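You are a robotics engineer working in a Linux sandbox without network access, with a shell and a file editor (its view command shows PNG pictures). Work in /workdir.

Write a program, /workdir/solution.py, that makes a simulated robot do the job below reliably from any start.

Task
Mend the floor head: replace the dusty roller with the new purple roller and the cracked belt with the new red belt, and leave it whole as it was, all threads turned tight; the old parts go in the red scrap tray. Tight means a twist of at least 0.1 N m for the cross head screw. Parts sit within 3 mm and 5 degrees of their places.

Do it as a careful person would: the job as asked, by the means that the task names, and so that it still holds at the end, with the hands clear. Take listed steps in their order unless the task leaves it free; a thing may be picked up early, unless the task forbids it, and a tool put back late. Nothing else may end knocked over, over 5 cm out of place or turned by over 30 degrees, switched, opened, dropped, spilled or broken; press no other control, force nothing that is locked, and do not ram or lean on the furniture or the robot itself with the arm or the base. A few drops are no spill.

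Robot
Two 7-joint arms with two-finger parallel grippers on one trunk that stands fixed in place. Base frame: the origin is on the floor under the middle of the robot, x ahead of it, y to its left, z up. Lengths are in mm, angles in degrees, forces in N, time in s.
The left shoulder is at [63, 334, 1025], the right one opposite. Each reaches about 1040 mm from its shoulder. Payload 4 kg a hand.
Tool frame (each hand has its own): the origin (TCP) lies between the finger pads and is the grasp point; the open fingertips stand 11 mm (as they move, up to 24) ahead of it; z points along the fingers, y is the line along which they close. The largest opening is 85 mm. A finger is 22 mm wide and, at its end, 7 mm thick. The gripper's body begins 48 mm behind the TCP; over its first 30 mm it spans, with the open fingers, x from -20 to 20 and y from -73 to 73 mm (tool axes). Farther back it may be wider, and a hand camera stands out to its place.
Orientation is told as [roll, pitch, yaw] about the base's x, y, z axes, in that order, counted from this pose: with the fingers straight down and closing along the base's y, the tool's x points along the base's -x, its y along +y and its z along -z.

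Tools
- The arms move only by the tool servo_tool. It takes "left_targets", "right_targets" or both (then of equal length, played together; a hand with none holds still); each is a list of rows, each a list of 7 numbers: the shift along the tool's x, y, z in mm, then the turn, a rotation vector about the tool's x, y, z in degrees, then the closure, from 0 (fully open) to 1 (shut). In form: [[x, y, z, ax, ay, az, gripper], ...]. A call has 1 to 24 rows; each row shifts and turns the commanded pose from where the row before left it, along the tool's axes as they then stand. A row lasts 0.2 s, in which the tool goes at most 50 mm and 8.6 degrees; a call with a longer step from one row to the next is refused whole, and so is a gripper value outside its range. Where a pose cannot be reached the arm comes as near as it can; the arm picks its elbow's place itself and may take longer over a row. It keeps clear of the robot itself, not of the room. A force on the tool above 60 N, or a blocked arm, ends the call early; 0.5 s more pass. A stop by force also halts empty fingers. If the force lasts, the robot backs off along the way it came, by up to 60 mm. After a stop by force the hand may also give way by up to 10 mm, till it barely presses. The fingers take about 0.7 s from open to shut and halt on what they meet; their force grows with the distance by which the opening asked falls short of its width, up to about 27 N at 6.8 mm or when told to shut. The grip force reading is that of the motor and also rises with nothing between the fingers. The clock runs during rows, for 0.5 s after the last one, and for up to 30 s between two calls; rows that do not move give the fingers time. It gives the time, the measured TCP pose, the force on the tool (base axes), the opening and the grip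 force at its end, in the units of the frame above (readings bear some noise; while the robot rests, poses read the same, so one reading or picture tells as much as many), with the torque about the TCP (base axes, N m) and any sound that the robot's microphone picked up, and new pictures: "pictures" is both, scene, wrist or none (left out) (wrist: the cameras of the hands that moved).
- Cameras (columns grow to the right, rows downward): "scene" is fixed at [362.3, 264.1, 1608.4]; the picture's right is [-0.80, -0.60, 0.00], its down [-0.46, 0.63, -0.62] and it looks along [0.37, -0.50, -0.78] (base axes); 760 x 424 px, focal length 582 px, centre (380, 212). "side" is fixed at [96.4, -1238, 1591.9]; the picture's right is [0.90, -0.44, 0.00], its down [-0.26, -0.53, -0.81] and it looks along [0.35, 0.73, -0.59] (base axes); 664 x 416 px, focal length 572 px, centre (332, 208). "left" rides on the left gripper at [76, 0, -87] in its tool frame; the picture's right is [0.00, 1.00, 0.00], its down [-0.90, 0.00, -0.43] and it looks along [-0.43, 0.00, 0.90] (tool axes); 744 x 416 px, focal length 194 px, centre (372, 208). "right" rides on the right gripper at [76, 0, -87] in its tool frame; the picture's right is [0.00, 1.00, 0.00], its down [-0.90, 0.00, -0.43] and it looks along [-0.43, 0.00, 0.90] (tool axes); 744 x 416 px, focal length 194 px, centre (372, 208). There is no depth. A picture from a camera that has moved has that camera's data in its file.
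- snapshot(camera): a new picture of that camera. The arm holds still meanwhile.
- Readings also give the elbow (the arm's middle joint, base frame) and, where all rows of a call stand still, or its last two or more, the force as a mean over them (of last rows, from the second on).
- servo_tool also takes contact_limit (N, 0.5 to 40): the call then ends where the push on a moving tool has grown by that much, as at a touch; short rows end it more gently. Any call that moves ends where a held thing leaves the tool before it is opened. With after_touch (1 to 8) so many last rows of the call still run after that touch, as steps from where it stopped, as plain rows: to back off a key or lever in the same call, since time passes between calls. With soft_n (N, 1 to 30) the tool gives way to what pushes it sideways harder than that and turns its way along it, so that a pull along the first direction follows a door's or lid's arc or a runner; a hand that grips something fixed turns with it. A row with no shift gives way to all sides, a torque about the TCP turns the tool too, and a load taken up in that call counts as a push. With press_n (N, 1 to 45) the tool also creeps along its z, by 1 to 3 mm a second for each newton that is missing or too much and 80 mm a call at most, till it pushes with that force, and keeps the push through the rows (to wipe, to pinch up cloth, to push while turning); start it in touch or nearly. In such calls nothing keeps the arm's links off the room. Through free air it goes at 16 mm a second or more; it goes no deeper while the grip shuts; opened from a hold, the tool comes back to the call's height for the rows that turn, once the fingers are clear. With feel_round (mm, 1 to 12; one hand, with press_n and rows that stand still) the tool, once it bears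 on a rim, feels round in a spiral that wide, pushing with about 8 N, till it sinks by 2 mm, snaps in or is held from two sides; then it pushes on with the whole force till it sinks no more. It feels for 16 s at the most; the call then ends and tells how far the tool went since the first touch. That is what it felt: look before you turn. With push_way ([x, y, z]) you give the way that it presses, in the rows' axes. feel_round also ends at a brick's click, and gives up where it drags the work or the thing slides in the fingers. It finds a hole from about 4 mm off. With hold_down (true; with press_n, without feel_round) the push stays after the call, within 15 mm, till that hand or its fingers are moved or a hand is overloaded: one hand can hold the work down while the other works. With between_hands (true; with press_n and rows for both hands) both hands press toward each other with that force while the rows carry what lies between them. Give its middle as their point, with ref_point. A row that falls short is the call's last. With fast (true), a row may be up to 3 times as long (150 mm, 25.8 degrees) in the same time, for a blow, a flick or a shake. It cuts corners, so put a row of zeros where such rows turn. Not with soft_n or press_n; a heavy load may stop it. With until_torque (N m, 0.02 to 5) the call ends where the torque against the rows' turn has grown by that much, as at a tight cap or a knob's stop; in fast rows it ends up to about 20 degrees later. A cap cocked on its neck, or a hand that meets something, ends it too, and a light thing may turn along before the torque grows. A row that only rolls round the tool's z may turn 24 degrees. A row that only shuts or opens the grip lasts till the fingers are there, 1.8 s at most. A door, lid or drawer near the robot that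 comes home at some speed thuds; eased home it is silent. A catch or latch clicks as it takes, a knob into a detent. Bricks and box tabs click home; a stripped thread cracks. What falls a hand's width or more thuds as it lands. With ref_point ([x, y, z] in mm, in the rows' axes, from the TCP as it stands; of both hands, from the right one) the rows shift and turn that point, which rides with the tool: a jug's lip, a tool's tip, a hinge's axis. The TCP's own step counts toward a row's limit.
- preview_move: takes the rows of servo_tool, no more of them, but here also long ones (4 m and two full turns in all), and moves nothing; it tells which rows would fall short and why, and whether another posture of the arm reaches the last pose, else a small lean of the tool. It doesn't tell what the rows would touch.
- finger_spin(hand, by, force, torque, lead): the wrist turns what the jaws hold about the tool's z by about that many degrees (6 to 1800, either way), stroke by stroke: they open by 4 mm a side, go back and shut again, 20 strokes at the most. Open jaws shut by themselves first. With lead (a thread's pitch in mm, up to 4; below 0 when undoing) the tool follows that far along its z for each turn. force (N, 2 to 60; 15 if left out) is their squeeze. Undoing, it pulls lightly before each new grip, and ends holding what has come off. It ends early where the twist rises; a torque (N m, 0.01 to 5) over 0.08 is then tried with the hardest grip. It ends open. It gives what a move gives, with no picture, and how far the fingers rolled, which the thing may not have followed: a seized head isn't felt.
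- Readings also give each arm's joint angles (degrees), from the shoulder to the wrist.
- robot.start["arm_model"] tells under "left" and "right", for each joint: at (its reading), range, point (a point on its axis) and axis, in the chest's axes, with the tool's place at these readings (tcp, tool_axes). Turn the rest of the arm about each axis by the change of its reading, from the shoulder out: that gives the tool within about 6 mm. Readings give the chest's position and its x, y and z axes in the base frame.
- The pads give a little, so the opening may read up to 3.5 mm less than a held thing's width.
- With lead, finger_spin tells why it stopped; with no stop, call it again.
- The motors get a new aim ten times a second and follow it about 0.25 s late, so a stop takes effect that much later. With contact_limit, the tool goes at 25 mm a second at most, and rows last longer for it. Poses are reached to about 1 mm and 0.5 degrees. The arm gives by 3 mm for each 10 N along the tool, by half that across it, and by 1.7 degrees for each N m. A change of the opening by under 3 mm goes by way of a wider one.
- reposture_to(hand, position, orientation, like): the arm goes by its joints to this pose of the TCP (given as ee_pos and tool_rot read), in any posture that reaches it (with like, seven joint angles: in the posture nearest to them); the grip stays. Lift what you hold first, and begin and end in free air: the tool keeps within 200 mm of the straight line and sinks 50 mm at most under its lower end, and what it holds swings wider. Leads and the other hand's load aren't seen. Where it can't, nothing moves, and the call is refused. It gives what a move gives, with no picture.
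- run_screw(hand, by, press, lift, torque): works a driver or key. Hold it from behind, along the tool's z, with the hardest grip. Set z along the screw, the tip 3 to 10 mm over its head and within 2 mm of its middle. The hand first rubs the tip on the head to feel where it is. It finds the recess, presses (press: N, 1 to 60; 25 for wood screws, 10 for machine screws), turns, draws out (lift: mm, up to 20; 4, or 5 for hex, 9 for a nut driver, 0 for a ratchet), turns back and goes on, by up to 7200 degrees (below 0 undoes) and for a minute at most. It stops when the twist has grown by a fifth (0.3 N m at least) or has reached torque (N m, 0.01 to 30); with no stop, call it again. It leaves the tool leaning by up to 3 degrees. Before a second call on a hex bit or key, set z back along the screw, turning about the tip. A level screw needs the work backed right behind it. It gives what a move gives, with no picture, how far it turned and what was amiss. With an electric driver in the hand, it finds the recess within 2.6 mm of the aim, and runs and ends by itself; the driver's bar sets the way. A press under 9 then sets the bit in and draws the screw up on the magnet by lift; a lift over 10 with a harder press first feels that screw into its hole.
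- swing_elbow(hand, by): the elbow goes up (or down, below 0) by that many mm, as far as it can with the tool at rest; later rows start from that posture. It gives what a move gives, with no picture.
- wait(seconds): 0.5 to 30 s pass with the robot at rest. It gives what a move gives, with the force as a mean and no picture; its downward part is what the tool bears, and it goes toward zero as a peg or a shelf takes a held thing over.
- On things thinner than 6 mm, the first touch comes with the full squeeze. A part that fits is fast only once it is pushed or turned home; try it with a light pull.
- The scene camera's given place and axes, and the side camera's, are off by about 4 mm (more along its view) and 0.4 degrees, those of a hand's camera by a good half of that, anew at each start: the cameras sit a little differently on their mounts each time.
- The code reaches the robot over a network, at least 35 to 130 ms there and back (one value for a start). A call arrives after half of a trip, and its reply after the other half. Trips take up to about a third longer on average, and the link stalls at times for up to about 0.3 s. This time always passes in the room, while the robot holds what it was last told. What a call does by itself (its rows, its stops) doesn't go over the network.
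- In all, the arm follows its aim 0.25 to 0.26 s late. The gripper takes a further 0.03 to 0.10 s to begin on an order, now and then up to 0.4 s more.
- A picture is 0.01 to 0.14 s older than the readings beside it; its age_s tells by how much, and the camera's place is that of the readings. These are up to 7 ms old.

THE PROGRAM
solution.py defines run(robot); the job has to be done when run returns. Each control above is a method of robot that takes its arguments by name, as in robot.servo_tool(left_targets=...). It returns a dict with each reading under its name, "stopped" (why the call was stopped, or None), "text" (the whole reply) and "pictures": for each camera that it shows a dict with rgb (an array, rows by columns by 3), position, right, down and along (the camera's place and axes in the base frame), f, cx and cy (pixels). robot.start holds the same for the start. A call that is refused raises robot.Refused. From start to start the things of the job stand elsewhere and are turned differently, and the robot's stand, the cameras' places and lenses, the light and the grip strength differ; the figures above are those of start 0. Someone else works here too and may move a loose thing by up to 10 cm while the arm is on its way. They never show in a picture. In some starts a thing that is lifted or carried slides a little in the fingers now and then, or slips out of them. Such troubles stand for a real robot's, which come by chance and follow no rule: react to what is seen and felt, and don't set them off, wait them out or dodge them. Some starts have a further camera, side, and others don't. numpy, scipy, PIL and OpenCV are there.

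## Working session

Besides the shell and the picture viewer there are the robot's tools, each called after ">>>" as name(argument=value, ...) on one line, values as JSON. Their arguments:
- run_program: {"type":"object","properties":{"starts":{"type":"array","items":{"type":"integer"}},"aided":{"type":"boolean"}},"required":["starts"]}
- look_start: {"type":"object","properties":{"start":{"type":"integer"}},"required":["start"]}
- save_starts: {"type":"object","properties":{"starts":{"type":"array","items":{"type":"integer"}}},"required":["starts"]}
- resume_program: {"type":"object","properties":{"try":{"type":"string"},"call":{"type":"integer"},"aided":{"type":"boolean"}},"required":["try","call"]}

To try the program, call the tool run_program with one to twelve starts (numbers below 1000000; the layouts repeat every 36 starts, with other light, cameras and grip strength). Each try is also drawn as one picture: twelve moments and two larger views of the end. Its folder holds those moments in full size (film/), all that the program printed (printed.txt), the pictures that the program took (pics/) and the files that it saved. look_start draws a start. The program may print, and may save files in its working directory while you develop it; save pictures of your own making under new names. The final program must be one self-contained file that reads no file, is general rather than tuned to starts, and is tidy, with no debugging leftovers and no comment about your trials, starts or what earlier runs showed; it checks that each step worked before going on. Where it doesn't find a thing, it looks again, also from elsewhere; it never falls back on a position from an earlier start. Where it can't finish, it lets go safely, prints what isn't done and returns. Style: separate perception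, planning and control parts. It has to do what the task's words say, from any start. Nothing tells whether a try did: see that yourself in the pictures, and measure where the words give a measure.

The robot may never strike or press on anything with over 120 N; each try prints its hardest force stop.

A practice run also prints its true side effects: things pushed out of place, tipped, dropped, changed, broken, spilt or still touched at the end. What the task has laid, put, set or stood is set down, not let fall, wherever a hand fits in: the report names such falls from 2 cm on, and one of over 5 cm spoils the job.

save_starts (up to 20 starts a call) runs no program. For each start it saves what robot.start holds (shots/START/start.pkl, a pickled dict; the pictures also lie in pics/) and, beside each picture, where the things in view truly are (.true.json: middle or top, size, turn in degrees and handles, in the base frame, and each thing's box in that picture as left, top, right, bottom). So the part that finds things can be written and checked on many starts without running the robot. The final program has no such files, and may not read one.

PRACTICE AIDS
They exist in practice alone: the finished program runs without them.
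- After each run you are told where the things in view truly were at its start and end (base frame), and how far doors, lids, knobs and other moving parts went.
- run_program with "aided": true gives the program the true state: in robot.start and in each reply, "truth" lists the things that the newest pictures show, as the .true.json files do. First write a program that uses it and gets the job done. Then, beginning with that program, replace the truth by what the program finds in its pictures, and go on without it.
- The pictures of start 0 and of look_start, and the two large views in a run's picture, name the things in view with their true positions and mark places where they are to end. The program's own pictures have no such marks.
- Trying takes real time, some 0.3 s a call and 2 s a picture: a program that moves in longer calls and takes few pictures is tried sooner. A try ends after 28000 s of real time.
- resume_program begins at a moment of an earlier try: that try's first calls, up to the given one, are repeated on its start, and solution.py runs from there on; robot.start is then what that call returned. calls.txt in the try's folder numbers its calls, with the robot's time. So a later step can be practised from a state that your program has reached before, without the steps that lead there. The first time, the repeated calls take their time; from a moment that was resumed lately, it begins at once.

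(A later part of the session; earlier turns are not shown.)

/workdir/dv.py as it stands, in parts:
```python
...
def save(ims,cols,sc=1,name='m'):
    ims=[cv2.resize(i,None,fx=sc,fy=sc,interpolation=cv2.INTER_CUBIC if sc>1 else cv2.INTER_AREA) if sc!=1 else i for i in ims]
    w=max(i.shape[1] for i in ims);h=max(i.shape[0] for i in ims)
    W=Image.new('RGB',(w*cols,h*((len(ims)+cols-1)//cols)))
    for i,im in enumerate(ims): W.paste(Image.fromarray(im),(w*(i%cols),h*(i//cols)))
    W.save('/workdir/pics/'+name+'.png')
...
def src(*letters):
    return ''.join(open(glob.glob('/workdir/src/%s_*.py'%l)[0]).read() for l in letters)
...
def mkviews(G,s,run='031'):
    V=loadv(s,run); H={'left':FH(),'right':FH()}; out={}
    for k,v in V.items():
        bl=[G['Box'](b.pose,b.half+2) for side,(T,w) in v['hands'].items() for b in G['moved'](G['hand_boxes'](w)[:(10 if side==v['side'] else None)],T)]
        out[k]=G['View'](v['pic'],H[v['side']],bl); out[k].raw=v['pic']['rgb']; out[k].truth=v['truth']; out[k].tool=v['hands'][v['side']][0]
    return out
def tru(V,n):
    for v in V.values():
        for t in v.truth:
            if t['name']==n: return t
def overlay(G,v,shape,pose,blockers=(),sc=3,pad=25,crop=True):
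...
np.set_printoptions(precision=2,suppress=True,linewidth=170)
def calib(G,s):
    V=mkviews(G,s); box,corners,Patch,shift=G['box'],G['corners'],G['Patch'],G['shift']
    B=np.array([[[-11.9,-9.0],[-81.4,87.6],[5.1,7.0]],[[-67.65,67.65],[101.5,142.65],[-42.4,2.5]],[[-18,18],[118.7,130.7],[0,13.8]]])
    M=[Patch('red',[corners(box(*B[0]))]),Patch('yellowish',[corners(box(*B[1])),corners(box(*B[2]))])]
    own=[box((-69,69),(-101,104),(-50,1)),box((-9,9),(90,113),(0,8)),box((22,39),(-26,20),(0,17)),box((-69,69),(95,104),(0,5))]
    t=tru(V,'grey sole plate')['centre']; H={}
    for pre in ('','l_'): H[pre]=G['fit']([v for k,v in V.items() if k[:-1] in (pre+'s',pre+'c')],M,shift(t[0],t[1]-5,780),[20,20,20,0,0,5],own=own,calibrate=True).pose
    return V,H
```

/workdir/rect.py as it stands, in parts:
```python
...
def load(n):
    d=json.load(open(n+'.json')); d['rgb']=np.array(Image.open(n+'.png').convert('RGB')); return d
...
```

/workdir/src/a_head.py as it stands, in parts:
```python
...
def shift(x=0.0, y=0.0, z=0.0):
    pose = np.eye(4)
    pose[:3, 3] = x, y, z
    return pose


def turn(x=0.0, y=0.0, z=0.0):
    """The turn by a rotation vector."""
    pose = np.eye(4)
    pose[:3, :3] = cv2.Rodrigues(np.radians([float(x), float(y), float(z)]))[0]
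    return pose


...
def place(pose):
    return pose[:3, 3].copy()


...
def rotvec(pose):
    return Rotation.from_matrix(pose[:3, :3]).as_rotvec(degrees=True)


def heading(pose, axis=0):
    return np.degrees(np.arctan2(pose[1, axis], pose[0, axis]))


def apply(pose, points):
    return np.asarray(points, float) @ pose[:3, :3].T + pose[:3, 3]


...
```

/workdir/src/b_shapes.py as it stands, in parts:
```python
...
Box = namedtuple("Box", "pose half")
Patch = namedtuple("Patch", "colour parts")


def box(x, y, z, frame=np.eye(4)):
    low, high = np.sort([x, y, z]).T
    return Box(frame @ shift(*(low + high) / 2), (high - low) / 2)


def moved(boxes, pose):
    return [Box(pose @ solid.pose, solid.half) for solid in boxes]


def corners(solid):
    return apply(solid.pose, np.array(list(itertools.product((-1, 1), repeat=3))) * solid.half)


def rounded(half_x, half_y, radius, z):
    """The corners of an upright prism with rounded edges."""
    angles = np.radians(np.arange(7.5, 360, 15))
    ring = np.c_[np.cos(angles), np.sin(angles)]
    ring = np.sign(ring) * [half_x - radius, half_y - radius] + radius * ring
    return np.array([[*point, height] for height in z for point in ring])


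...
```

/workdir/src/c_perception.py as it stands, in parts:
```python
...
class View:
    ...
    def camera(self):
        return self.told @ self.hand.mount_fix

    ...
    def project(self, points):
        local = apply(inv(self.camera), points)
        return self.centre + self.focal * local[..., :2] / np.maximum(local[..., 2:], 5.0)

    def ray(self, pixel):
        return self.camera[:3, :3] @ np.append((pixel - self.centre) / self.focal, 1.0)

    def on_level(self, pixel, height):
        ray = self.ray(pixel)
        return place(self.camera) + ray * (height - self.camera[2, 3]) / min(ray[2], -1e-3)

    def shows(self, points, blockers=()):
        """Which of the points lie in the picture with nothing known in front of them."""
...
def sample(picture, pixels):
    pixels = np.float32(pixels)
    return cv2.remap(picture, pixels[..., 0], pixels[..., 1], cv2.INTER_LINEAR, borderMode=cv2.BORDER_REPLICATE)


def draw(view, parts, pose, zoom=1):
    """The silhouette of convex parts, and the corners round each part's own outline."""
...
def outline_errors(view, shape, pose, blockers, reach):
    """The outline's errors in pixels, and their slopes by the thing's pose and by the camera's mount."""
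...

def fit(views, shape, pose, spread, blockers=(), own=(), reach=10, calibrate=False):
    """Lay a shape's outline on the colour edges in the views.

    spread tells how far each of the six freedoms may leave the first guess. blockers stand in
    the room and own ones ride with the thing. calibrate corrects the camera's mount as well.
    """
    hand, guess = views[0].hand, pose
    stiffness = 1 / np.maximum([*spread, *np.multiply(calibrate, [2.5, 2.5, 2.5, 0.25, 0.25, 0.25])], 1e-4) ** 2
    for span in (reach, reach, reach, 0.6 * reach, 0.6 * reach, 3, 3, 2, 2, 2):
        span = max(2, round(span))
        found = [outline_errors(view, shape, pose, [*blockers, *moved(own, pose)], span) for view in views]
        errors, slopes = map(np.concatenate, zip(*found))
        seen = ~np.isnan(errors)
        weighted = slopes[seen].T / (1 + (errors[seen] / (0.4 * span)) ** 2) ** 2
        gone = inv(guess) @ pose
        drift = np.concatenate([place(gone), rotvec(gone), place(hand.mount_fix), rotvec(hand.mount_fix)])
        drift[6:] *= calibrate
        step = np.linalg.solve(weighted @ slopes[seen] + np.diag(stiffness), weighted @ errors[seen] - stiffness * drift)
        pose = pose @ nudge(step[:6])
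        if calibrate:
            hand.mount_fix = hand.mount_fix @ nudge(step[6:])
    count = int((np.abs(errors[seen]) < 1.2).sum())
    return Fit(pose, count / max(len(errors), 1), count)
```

View /workdir/pics/m.png

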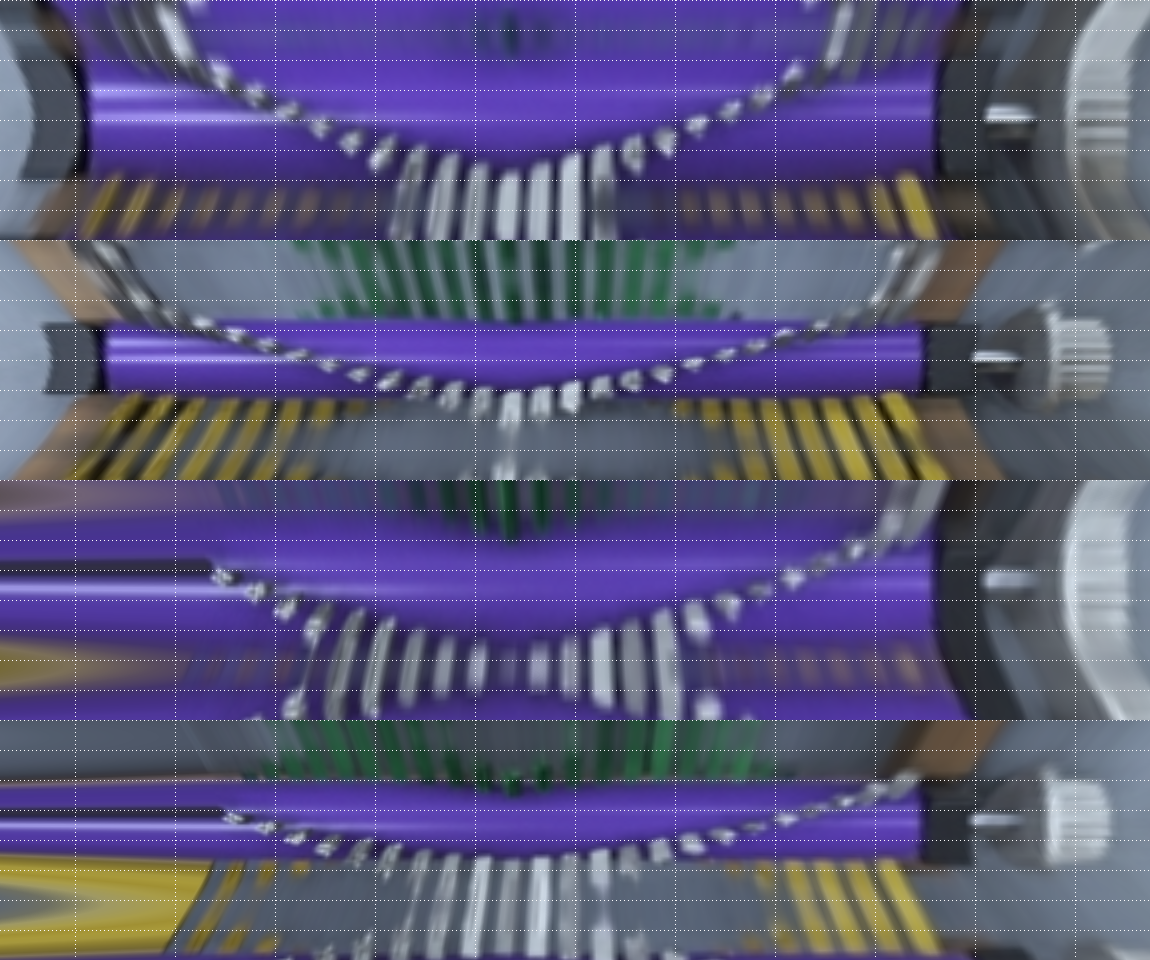

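```bash
cd /workdir && python - <<'EOF'
p='src/b_shapes.py'; s=open(p).read()
s=s.replace('''Patch = namedtuple("Patch", "colour parts")
''','''Patch = namedtuple("Patch", "colour parts")
# colour gives a thing away, shape is its coloured patches, screens are its parts that may hide them,
# solids stand for it in clearance checks and rests are the poses in which it can lie on a level.
Kind = namedtuple("Kind", "name colour shape screens solids rests")
''')
s=s.rstrip('\n')+'''


def belt_segments():
    """The belt round its two pulleys: the small one is at +x, and y runs along their axes."""
    sections = []
    for middle, radius, angles in ((-28.5, 15.5, np.linspace(84, 276, 9)), (35.5, 8.5, np.linspace(-84, 84, 6))):
        sections += [[[middle + r * np.cos(angle), y, r * np.sin(angle)] for r in (radius - 3, radius) for y in (-4.5, 4.5)]
                     for angle in np.radians(angles)]
    return [np.array(a + b) for a, b in zip(sections, sections[1:] + sections[:1])]


def bristle_tips(row):
    """The tuft ends of one of the roller's three V-shaped rows: white, yellow, green."""
    along = np.arange(-78.0, 79, 6)
    angles = np.radians(42 + 120 * row - 1.27 * np.abs(along))
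    return np.c_[17 * np.sin(angles), along, 17 * np.cos(angles)]


# The head's frame lies in the middle of the housing's top; its y points to the belt, its x to the wheels.
HEAD_HEIGHT = 60.0
PLATE_SEAT = shift(30.5, -3, 0)
COVER_SEAT = shift(0, 124.6, 0)
ROLLER_SEAT = shift(-38, 2.2, -20)
BELT_SEAT = shift(-9.5, 119, -20)
SCREW_HEADS = np.array([[8.0, -86, 8], [56, -72, 8], [56, 63, 8], [8, 80, 8]])
DRIVER_TIP = np.array([0.0, 0.0, -136.0])
DRIVER_BAR = np.array([0.0, 0.0, -34.0])
ROLLER_WIDTH = 37.0

PLATE = Kind(
    "sole plate", "red",
    [Patch("red", [corners(box((-42.4, -39.5), (-78.4, 90.6), (5.1, 7)))])],
    [box((-8.5, 8.5), (-23.5, 23.5), (0, 17.5))],
    [box((-99, 38), (-97, 113), (-10, 12)), box((-8, 8), (-23, 23), (0, 17))],
    [shift(z=4), shift(z=HEAD_HEIGHT)])
COVER = Kind(
    "belt cover", "yellow",
    [Patch("yellowish", [corners(box((-67.7, 67.7), (-23.1, 18.1), (-42.4, 2.5))),
                         corners(box((-18, 18), (-6, 6), (0, 13.8)))])],
    [],
    [box((-68, 68), (-23, 18), (-42, 3)), box((-18, 18), (-6, 6), (0, 14))],
    [shift(z=42), shift(z=HEAD_HEIGHT)])
HEAD = Kind(
    "floor head", "yellow",
    [Patch("yellowish", [apply(COVER_SEAT, part) for part in COVER.shape[0].parts]),
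     Patch("red", [apply(PLATE_SEAT, part) for part in PLATE.shape[0].parts])],
    [box((-69, 69), (-101, 104), (-50, 1)), box((-9, 9), (90, 113), (0, 8)), box((-69, 69), (95, 104), (0, 5)),
     *moved(PLATE.screens, PLATE_SEAT)],
    [box((-68, 68), (-100, 101), (-60, 0)), box((-56, 50), (101, 126), (-60, -6)),
     box((68, 106), (-54, 50), (-60, 8)), box((68, 162), (-22, 18), (-40, 8))],
    [shift(z=HEAD_HEIGHT)])
ROLLER = Kind(
    "new roller", "purple",
    [Patch("purple", [apply(turn(x=90), rounded(12, 12, 12, (-84.6, 84.6)))])],
    [],
    [box((-17, 17), (-97, 123), (-17, 17))],
    [shift(z=20) @ turn(z=90)])
BELT = Kind(
    "new belt", "red",
    [Patch("red", belt_segments())],
    [],
    [box((-44, 44), (-4.5, 4.5), (-14, 14))],
    [shift(z=4.5) @ turn(x=90), shift(z=12.4) @ turn(y=6.3), shift(z=21)])
DRIVER = Kind(
    "screwdriver", "red",
    [Patch("red", [np.vstack([rounded(21, 21, 6, (-20, 80)), rounded(17, 17, 3, (-24, 84))])])],
    [],
    [box((-21, 21), (-21, 21), (-48, 84)), box((-3, 3), (-3, 3), (-136, -48))],
    [shift(z=142)])
DRIVER_STAND = box((-30, 30), (-36, 36), (-142, -72))
TRAY = Kind(
    "scrap tray", "red",
    [Patch("red", [rounded(127.5, 55, 8, (0, 24))])],
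    [],
    [box((-128, 128), (-55, 55), (0, 24))],
    [shift()])


'''
open(p,'w').write(s)
p='src/c_perception.py'; s=open(p).read()
s=s.replace('''def fit(views, shape, pose, spread, blockers=(), own=(), reach=10, calibrate=False):
    """Lay a shape's outline on the colour edges in the views.

    spread tells how far each of the six freedoms may leave the first guess. blockers stand in
    the room and own ones ride with the thing. calibrate corrects the camera's mount as well.
''','''def fit(views, kind, pose, spread, blockers=(), reach=10, calibrate=False):
    """Lay a thing's outline on the colour edges in the views.

    spread tells how far each of the six freedoms may leave the first guess.
    calibrate corrects the camera's mount as well.
''').replace("outline_errors(view, shape, pose, [*blockers, *moved(own, pose)], span)","outline_errors(view, kind.shape, pose, [*blockers, *moved(kind.screens, pose)], span)")
s=s.rstrip('\n')+'''


def merit(found):
    return found.count * found.share ** 2


def blobs(view, colour):
    """The pixels of each patch of a colour; small gaps are bridged."""
    mask = view.layer(colour)[1] > 0
    labels, count = ndimage.label(ndimage.binary_dilation(mask, iterations=3 if colour == "purple" else 1))
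    patches = [np.argwhere(mask & (labels == label))[:, ::-1] for label in range(1, count + 1)]
    return [pixels[::1 + len(pixels) // 400] for pixels in patches if len(pixels) > 40]


def overlap(views, kind, pose):
    """How well a thing's silhouettes cover its colours and nothing more, from 0 to 1."""
    both = either = 1e-6
    for view, patch in itertools.product(views, kind.shape):
        if view.shows(apply(pose, [np.concatenate(patch.parts).mean(0)]))[0]:
            canvas = draw(view, patch.parts, pose)[0]
            left, top, width, height = cv2.boundingRect(canvas)
            window = np.s_[max(top - 8, 0):top + height + 8, max(left - 8, 0):left + width + 8]
            drawn, seen = (cv2.GaussianBlur(np.float32(layer[window]), (0, 0), 2)
                           for layer in (canvas, view.layer(patch.colour)[1]))
            both += np.minimum(drawn, seen).sum()
            either += np.maximum(drawn, seen)[drawn > 1e-3].sum()
    return both / (either + 50)


def guesses(view, kind, level):
    """Poses in which a thing that lies on a level would give rise to a blob of the view."""
    points = np.concatenate(kind.shape[0].parts)
    middle, length = (points.min(0) + points.max(0)) / 2, np.ptp(points, axis=0).max()
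    for pixels, rest in itertools.product(blobs(view, kind.colour), kind.rests):
        spots = view.on_level(pixels, level + apply(rest, middle)[2])[:, :2]
        centre, sides, angle = cv2.minAreaRect(np.float32(spots))
        if 0.4 * length < max(sides) < 3 * length:
            for yaw in angle + np.arange(0, 360, 90):
                pose = turn(z=yaw) @ rest
                yield shift(*(centre - apply(pose, middle)[:2]), level) @ pose


def search(views, kind, levels, blockers=()):
    """The best fit of a thing anywhere in the views, or None."""
    poses = [pose for view in views for level in levels for pose in guesses(view, kind, level)]
    poses.sort(key=lambda pose: -overlap(views, kind, pose))
    fits = [fit(views, kind, pose, lying_spread(pose), blockers) for pose in poses[:8]]
    return max(fits, key=merit, default=None)


def lying_spread(pose):
    """The freedoms of a thing that lies on a level, in its own axes."""
    upright = np.abs(pose[2, :3]) > 0.7
    return [*np.where(upright, 5, 20), *np.where(upright, 10, 0.02)]


'''
s=s.replace('''    def ray(self, pixel):
        return self.camera[:3, :3] @ np.append((pixel - self.centre) / self.focal, 1.0)

    def on_level(self, pixel, height):
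        ray = self.ray(pixel)
        return place(self.camera) + ray * (height - self.camera[2, 3]) / min(ray[2], -1e-3)
''','''    def on_level(self, pixels, height):
        rays = np.c_[(pixels - self.centre) / self.focal, np.ones(len(pixels))] @ self.camera[:3, :3].T
        return place(self.camera) + rays * (height - self.camera[2, 3]) / np.minimum(rays[:, 2:], -1e-3)
''')
open(p,'w').write(s)
s=open('dv.py').read(); s=s[:s.index('def calib')]+'''def calib(G,s):
    V=mkviews(G,s); t=tru(V,'grey sole plate')['centre']; H={}
    for pre in ('','l_'): H[pre]=G['fit']([v for k,v in V.items() if k[:-1] in (pre+'s',pre+'c')],G['HEAD'],G['shift'](t[0],t[1]-5,780),[20,20,20,0,0,5],calibrate=True).pose
    return V,H
'''
open('dv.py','w').write(s)
EOF
cat > t6.py <<'EOF'
from dv import *
import time
exec(src(*'abc')); G=globals()
for s in (26,9,2,13,27,20):
    V=mkviews(G,s); vs=[V[k] for k in ('s0','s1','s2')]
    for K,n in ((HEAD,'grey sole plate'),(ROLLER,'purple roller'),(BELT,'red belt'),(DRIVER,'electric cross screwdriver'),(TRAY,'scrap')):
        t0=time.time(); F=search(vs,K,np.arange(610,860,25) if K is HEAD else [720],[] if K is HEAD else moved(HEAD.solids,H)); t=tru(V,n)
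        if K is HEAD: H=F.pose
        print(s,K.name[-6:],*( [place(F.pose).round(1),round(heading(F.pose)),F.pose[2,:3].round(1),'%.2f'%F.share,F.count] if F else []),t.get('centre'),t.get('yaw'),'%.1fs'%(time.time()-t0))
EOF
python t6.py
```

```text
26 r head [  572.2 -1283.5   719. ] -51 [ 0. -0.  1.] 0.26 15 [685.0, -263.0, 786.0] -90.0 2.7s
26 roller [ 552.2 -262.7  743.1] -180 [-0.  0.  1.] 0.68 286 [552.0, -248.0, 743.0] -90.0 0.4s
26 w belt [ 584.5 -436.1  741.9] -1 [0. 0. 1.] 0.80 284 [584.0, -435.0, 741.0] -90.0 0.8s
26 driver [ 829.6 -460.2  863. ] 5 [-0. -0.  1.] 0.93 151 [829.0, -460.0, 879.0] -90.0 0.4s
26 p tray [ 658.3 -571.1  720.6] 0 [0. 0. 1.] 0.73 457 None -90.0 0.5s
9 r head [  579.  -1320.7   692.6] -43 [-0. -0.  1.] 0.27 17 [685.0, -263.0, 786.0] -90.0 2.6s
9 roller [ 551.5 -259.5  741.3] 180 [ 0. -0.  1.] 0.70 294 [552.0, -248.0, 743.0] -90.0 0.4s
9 w belt [ 840.5 -362.6  726.9] 120 [ 0.  1. -0.] 0.73 188 [842.0, -364.0, 724.0] -87.0 0.8s
9 driver [ 827.7 -460.7  860.9] 2 [0. 0. 1.] 0.91 143 [829.0, -460.0, 879.0] -90.0 0.5s
9 p tray [ 656.8 -569.3  718. ] 180 [-0. -0.  1.] 0.74 461 None -90.0 0.6s
2 r head [  581.7 -1316.6   693.6] -43 [-0. -0.  1.] 0.30 19 [685.0, -263.0, 786.0] -90.0 2.5s
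2 roller [680.3 -52.7 740.2] -100 [0. 0. 1.] 0.55 192 [694.0, -57.0, 738.0] 170.0 0.4s
2 w belt [ 502.  -196.6  729.6] 98 [0. 1. 0.] 0.93 476 [504.0, -199.0, 724.0] -110.0 0.9s
2 driver [ 827.8 -461.2  861.2] 3 [-0.  0.  1.] 0.87 136 [829.0, -460.0, 879.0] -90.0 0.5s
2 p tray [ 655.2 -567.6  720.1] 0 [-0.  0.  1.] 0.73 456 None -90.0 0.5s
13 r head [ 685.2 -319.9  780.9] 0 [-0. -0.  1.] 0.99 545 [685.0, -313.0, 786.0] -90.0 2.5s
13 roller [ 551.8 -313.1  744.8] -180 [-0.  0.  1.] 0.70 305 [552.0, -298.0, 743.0] -90.0 0.4s
13 w belt [ 752.4 -463.7  734.8] 142 [-0.1 -0.   1. ] 0.93 159 [753.0, -462.0, 733.0] 52.0 0.8s
13 driver [ 823.5 -502.9  857.1] 61 [-0.  0.  1.] 0.59 86 [829.0, -510.0, 879.0] -90.0 0.5s
13 p tray [ 657.6 -624.2  723.5] -180 [ 0. -0.  1.] 0.72 427 None -90.0 0.5s
27 r head [  594.9 -1366.9   667.4] -48 [-0. -0.  1.] 0.26 15 [685.0, -263.0, 786.0] -90.0 2.7s
27 roller [ 555.5 -263.9  741.9] -180 [-0.  0.  1.] 0.66 274 [552.0, -248.0, 743.0] -90.0 0.4s
27 w belt [ 776.4 -440.   731.3] -65 [-0.1  0.   1. ] 0.80 150 [771.0, -438.0, 733.0] -157.0 0.8s
27 driver [ 833.6 -462.3  862.7] 4 [0. 0. 1.] 0.92 147 [829.0, -460.0, 879.0] -90.0 0.5s
27 p tray [ 661.5 -572.7  720.4] -180 [-0. -0.  1.] 0.75 467 None -90.0 0.5s
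20 r head [  585.3 -1351.8   667.9] -47 [-0. -0.  1.] 0.36 21 [685.0, -263.0, 786.0] -90.0 2.6s
20 roller [613.7 -37.5 740.5] -119 [ 0. -0.  1.] 0.68 292 [604.0, -30.0, 738.0] -28.0 0.4s
20 w belt [ 535.9 -485.4  723.4] -4 [-0.  1.  0.] 0.85 336 [539.0, -486.0, 724.0] 148.0 0.9s
20 driver [ 826.6 -460.9  858.4] 2 [-0. -0.  1.] 0.93 152 [829.0, -460.0, 879.0] -90.0 0.5s
20 p tray [ 654.7 -570.5  715.9] 180 [ 0. -0.  1.] 0.76 476 None -90.0 0.5s
```

```bash
cd /workdir && python - <<'EOF'
p='src/c_perception.py'; s=open(p).read()
a=s.index('def overlap'); b=s.index('def guesses')
s=s[:a]+'''def overlap(view, patch, pose):
    """How well a patch's silhouette covers its colour and nothing more, from 0 to 1."""
    if not view.shows(apply(pose, [np.concatenate(patch.parts).mean(0)]))[0]:
        return 0.0
    canvas = draw(view, patch.parts, pose)[0]
    left, top, width, height = cv2.boundingRect(canvas)
    window = np.s_[max(top - 8, 0):top + height + 8, max(left - 8, 0):left + width + 8]
    drawn, seen = (cv2.GaussianBlur(np.float32(layer[window]), (0, 0), 2)
                   for layer in (canvas, view.layer(patch.colour)[1]))
    return np.minimum(drawn, seen).sum() / (np.maximum(drawn, seen)[drawn > 1e-3].sum() + 50)


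'''+s[b:]
s=s.replace("poses.sort(key=lambda pose: -overlap(views, kind, pose))","poses.sort(key=lambda pose: -sum(overlap(view, patch, pose) for view in views for patch in kind.shape))")
s=s.replace("if 0.4 * length < max(sides) < 3 * length:","if 0.4 * length < max(sides) < 3 * length and norm(centre - view.camera[:2, 3]) < 500:")
s=s.rstrip('\n')+'''


def bristle_match(view, pose):
    """How well the roller's bristle rows lie on their colours and break up the purple of its body."""
    eye = apply(inv(pose), place(view.camera))[::2]
    purple = view.layer("purple")[0]
    body = np.percentile(sample(purple, view.project(apply(pose, bristle_tufts(0) * [0, 1, 0]))), 70) + 1
    match = 0.0
    for row, colour in enumerate((None, "yellow", "green")):
        tufts = bristle_tufts(row)
        rays = (eye - tufts[:, ::2]) / norm(eye - tufts[:, ::2], axis=1, keepdims=True)
        in_line = np.abs(tufts[:, 0] * rays[:, 1] - tufts[:, 2] * rays[:, 0]) < 11
        in_front = (tufts[:, ::2] * rays).sum(1) > 0
        shown, pixels = view.shows(apply(pose, tufts)), view.project(apply(pose, tufts))
        match += 2 * (0.6 - np.clip(sample(purple, pixels).ravel() / body, 0, 1))[shown & in_line & in_front].sum()
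        if colour:
            match += (sample(view.layer(colour)[1], pixels).ravel() - 0.5)[shown & (in_front | ~in_line)].sum()
    return match


def rolled(views, pose, flips=(0, 180)):
    """Turn a fitted roller end for end and about its axis till its bristle rows match."""
    def match(candidate):
        return sum(bristle_match(view, candidate) for view in views)

    pose = max((pose @ turn(z=flip) @ turn(y=roll) for flip in flips for roll in range(0, 360, 4)), key=match)
    return max((pose @ turn(y=roll) for roll in np.arange(-4, 4.1, 0.5)), key=match)


'''
open(p,'w').write(s)
p='src/b_shapes.py'; s=open(p).read()
s=s.replace('bristle_tips','bristle_tufts').replace('The tuft ends of one','The tufts of one').replace('np.c_[17 * np.sin(angles), along, 17 * np.cos(angles)]','np.c_[15.5 * np.sin(angles), along, 15.5 * np.cos(angles)]')
open(p,'w').write(s)
EOF
cat >> dv.py <<'EOF'
import json
def oldview(G,run,name,hand,w):
    d=json.load(open(f'/workdir/runs/{run}_start26/{name}.json')); d['rgb']=np.array(Image.open(f'/workdir/runs/{run}_start26/{name}.png').convert('RGB'))
    t=G['turn']; T=G['shift'](*d['tcp'])@t(z=d['rot'][2])@t(y=d['rot'][1])@t(x=d['rot'][0])@G['DOWN']
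    v=G['View'](d,hand,[G['Box'](b.pose,b.half+2) for b in G['moved'](G['hand_boxes'](w)[:10],T)]); v.raw=d['rgb']; v.truth=d['truth']; v.tool=T; return v
EOF
cat > t7.py <<'EOF'
from dv import *
import time
exec(src(*'abc')); G=globals()
D=[]
for s in (26,9,2,13,27,20):
    V,H=calib(G,s); vs=[V[k] for k in ('s0','s1','s2')]
    F=search(vs,ROLLER,[720],moved(HEAD.solids,H[''])); P=rolled(vs,F.pose)
    vs=[V['r0'],V['r1']]; F=fit(vs,ROLLER,P,lying_spread(P)); Q=rolled(vs,F.pose); D.append((vs,Q))
    print(s,[(round(heading(X)),round(np.degrees(np.arctan2(-X[2,0],X[2,2])),1)) for X in (P,Q)],place(Q),F.share)
    if s==26:
        v=oldview(G,'030','a0',V['r0'].hand,37); P=shift(*(place(v.tool)+[0,-9,-18.5])); F=fit([v],ROLLER,P,[1,8,4,5,0,1]); Q=rolled([v],F.pose); print('hand',place(Q)-place(v.tool),rotvec(Q),F[1:],tru({0:v},'purple roller'),place(v.tool)); D.append(([v],Q))
        ims=[overlay(G,v,ROLLER.shape,Q)]
        for k in ('d0','d1'):
            F=fit([V['d0'],V['d1'],V['s0'],V['s1']],DRIVER,shift(828,-460,862),[5,5,5,1,1,5]); ims.append(overlay(G,V[k],DRIVER.shape,F.pose,sc=5))
        ims.append(overlay(G,V['s0'],TRAY.shape,fit([V['s0'],V['s1']],TRAY,shift(658,-570,720),[5,5,1,0,0,5]).pose,sc=4))
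        F=fit([V['b0'],V['b1'],V['s1']],BELT,shift(584,-435,741),[5,5,5,2,5,5]);print(place(F.pose),rotvec(F.pose))
        ims+=[overlay(G,V['b1'],BELT.shape,F.pose,sc=4)]
    if s==20:
        F=search([V['b0'],V['b1']],BELT,[720]); ims+=[overlay(G,V['b0'],BELT.shape,F.pose,sc=4)]; print(place(F.pose))
    F=fit([V['d0'],V['d1'],V['s0'],V['s1']],DRIVER,H['']@shift(143,-192,82),[5,5,5,1,1,5]); print('   drv',place(F.pose)-place(H['']),rotvec(F.pose),F[1:])
for sl in (1.15,1.2,1.25,1.3,1.35):
    def bristle_tufts(row):
        along = np.arange(-78.0, 79, 6); angles = np.radians(42 + 120 * row - sl * np.abs(along)); return np.c_[15.5 * np.sin(angles), along, 15.5 * np.cos(angles)]
    R=[rolled(vs,Q,(0,)) for vs,Q in D]
    print(sl,round(sum(bristle_match(v,X) for (vs,Q),X in zip(D,R) for v in vs),1),np.array([np.degrees(np.arctan2(-X[2,0],X[2,2])) for X in R]))
save(ims,3)
EOF
python t7.py
```

```text
26 [(0, np.float64(9.0)), (0, np.float64(7.0))] [ 550.67 -261.86  743.  ] 0.6955503512880562
hand [ -0.98  -9.71 -18.5 ] [0.81 6.5  0.03] (0.5858585858585859, 116) {'name': 'purple roller', 'centre': [560.0, -286.0, 850.0], 'size': [220.0, 37.0, 37.0], 'yaw': -90.0, 'tilt': 0, 'foot_top_z': [831.0, 868.0]} [ 559.4 -289.2  869.3]
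[ 583.04 -435.93  740.97] [-1.54 -2.18  0.13]
   drv [ 147.98 -192.84   82.1 ] [-0.11  0.24 -2.93] (0.8204081632653061, 201)
9 [(0, np.float64(9.5)), (0, np.float64(7.5))] [ 551.38 -260.33  742.92] 0.7452380952380953
   drv [ 146.63 -192.5    81.84] [-0.07 -0.07 -2.28] (0.8679245283018868, 184)
2 [(-100, np.float64(11.0)), (-100, np.float64(8.5))] [682.19 -54.01 738.37] 0.6848072562358276
   drv [ 147.45 -193.06   81.87] [-0.03  0.13 -3.81] (0.793859649122807, 181)
13 [(0, np.float64(9.5)), (0, np.float64(7.0))] [ 553.03 -310.96  742.61] 0.7236533957845434
   drv [ 146.96 -192.86   82.26] [-0.13  0.27 -3.47] (0.8421052631578947, 208)
27 [(0, np.float64(8.5)), (0, np.float64(8.0))] [ 552.79 -262.47  743.75] 0.7
   drv [ 147.08 -193.15   82.02] [ 0.1   0.27 -3.51] (0.8075313807531381, 193)
20 [(62, np.float64(8.0)), (62, np.float64(8.0))] [615.6  -35.32 737.9 ] 0.7429245283018868
[ 538.53 -484.9   726.21]
   drv [ 145.69 -192.54   82.26] [-0.08 -0.19 -0.93] (0.8583690987124464, 200)
1.15 198.0 [0.5 3.5 1.  4.  0.5 0.5 3.5]
1.2 212.3 [4.5 4.  4.  6.  3.5 4.  4.5]
1.25 227.0 [7.  4.5 7.5 9.5 7.  6.5 6.5]
1.3 230.1 [8.  7.  8.  9.5 7.  8.  9. ]
1.35 236.4 [ 8.5  8.5 10.5 13.  10.   8.5 12.5]
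```

View /workdir/pics/m.png

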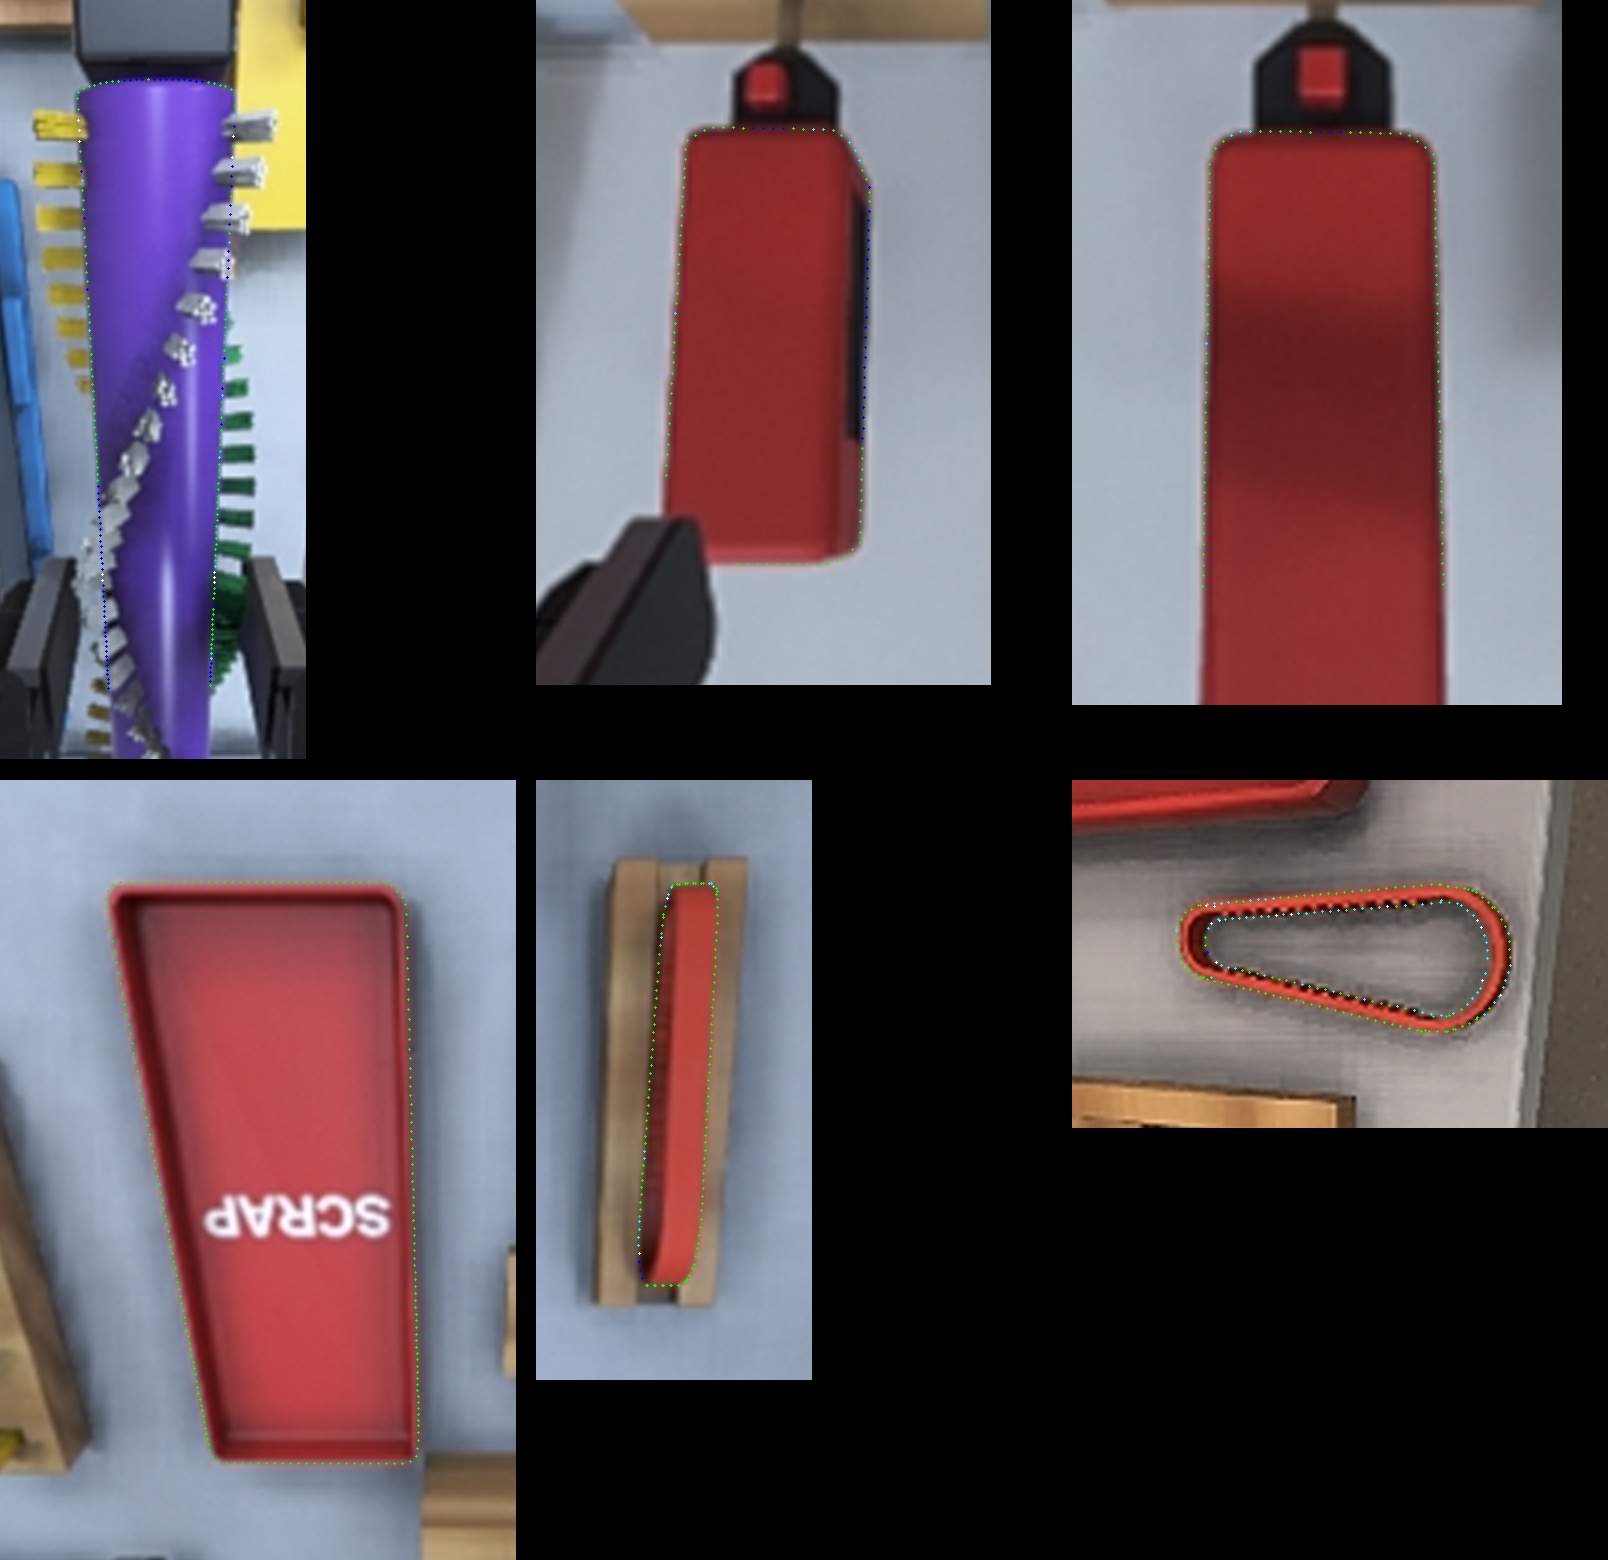

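```bash
cd /workdir && cat > t8.py <<'EOF'
from dv import *
exec(src(*'abc')); G=globals()
C={s:calib(G,s) for s in (26,9,2,13,27,20)}
def cost(sets,M):
    e=np.concatenate([outline_errors(v,M,P,(),2)[0] for vs,P in sets for v in vs]); return np.mean(np.where(e==e,np.minimum(e*e,1),1))
def opt(sets,mk,x,w,K,spread):
    x=np.array(x,float)
    for rep in range(4):
        if spread: sets=[(vs,fit(vs,K._replace(shape=mk(x)),P,spread,reach=3).pose) for vs,P in sets]
        for i in range(len(x)):
            c=np.linspace(-w[i],w[i],7)/(1+rep/2); y=[cost(sets,mk(x+np.eye(len(x))[i]*d)) for d in c]; q=np.polyfit(c,y,2); x[i]+=np.clip(-q[1]/2/q[0],c[0],c[-1]) if q[0]>0 else c[np.argmin(y)]
    print(x,cost(sets,mk(x))); return sets
sets=[([V[k] for k in ('d0','d1','s0','s1','s2')],H['']@shift(143.6,-192.6,82)) for V,H in C.values()]
opt(sets,lambda x:[Patch('red',[np.vstack([rounded(x[0],x[1],x[2],(x[3]+x[5],x[4]-x[5])),rounded(x[0]-x[5],x[1]-x[5],2,(x[3],x[4]))])])],[21,21,6,-24,84,3],[1.5,1,2,1,1,1],DRIVER,None)
sets=[]
for s,(V,H) in C.items():
    vs=[V[k] for k in ('b0','b1','s0','s1') if k in V]; F=search(vs,BELT,[720],moved(HEAD.solids,H[''])); sets.append((vs,F.pose))
def belt(x):
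    sections=[]
    for m,R,an in ((-x[0]+3.5,x[1],np.linspace(84,276,9)),(x[0]+3.5,x[2],np.linspace(-84,84,6))):
        sections+=[[[m+r*np.cos(a),y,r*np.sin(a)] for r in (R-x[3],R) for y in (-x[4],x[4])] for a in np.radians(an)]
    return [Patch('red',[np.array(a+b) for a,b in zip(sections,sections[1:]+sections[:1])])]
for (vs,P),s in zip(opt(sets,belt,[32,15.5,8.5,3,4.5],[.7]*5,BELT,[3]*6),C): print(s,place(P)-place(C[s][1][''])+[685,-268-50*(s==13),780],tru(C[s][0],'red belt')['centre'],P[2,:3])
sets=[([V[k] for k in ('s0','s1','d0')],H['']@shift(-27,-302,-60)) for V,H in C.values()]
opt(sets,lambda x:[Patch('red',[np.vstack([rounded(x[0],x[1],x[2],(x[3],)),rounded(x[0]-x[4],x[1]-x[4],x[2],(0,))])])],[127.5,55,8,24,0],[2]*5,TRAY,[3,3,0,0,0,1])
D=[]
for V,H in C.values():
    vs=[V['r0'],V['r1']]; F=search(vs+[V['s1']],ROLLER,[720]); D.append((vs,rolled(vs,F.pose)))
for sl in (1.3,1.35,1.4,1.45,1.5):
    def bristle_tufts(row):
        along = np.arange(-78.0, 79, 6); angles = np.radians(52 + 120 * row - sl * np.abs(along)); return np.c_[15.5 * np.sin(angles), along, 15.5 * np.cos(angles)]
    R=[rolled(vs,Q,(0,)) for vs,Q in D]
    print(sl,round(sum(bristle_match(v,X) for (vs,Q),X in zip(D,R) for v in vs),1),np.array([np.degrees(np.arctan2(-X[2,0],X[2,2])) for X in R]))
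ims=[]
for s in (26,2,13):
    V,H=C[s]; x,y=np.meshgrid(np.arange(230,-240,-1.),np.arange(460,-400,-1.),indexing='ij'); P=apply(H[''],np.stack([x,y,0*x-60],-1))
    for k in ('s1','s2'):
        im=sample(V[k].raw,V[k].project(P)).copy(); im[30::100,::5]=255; im[::5,60::100]=255; ims.append(im)
save(ims,2)
EOF
python t8.py
```

```text
[ 19.71  20.4    5.38 -22.93  83.95   2.97] 0.41573448584795974
[31.8  15.45  8.8   2.7   4.4 ] 0.2314240255590192
26 [ 583.72 -435.17  741.78] [584.0, -435.0, 741.0] [ 0.04 -0.03  1.  ]
9 [ 841.85 -364.1   726.38] [842.0, -364.0, 724.0] [0.01 1.   0.09]
2 [ 503.53 -199.3   726.16] [504.0, -199.0, 724.0] [0.   1.   0.02]
13 [ 752.82 -461.85  733.85] [753.0, -462.0, 733.0] [-0.08  0.01  1.  ]
27 [ 771.27 -437.84  733.38] [771.0, -438.0, 733.0] [-0.11 -0.    0.99]
20 [ 538.97 -485.95  727.09] [539.0, -486.0, 724.0] [-0.01  0.99  0.12]
[127.49  55.02   8.42  23.84   2.92] 0.10866323590346194
1.3 221.7 [-2.  -2.  -0.5 -3.  -2.  -1. ]
1.35 227.9 [-1.5  1.   3.   0.  -1.5  2.5]
1.4 234.8 [2.5 2.5 4.  2.5 2.5 2. ]
1.45 244.4 [4.5 3.5 6.  4.5 4.5 4.5]
1.5 252.6 [6.  6.5 7.  5.5 6.  6.5]
```

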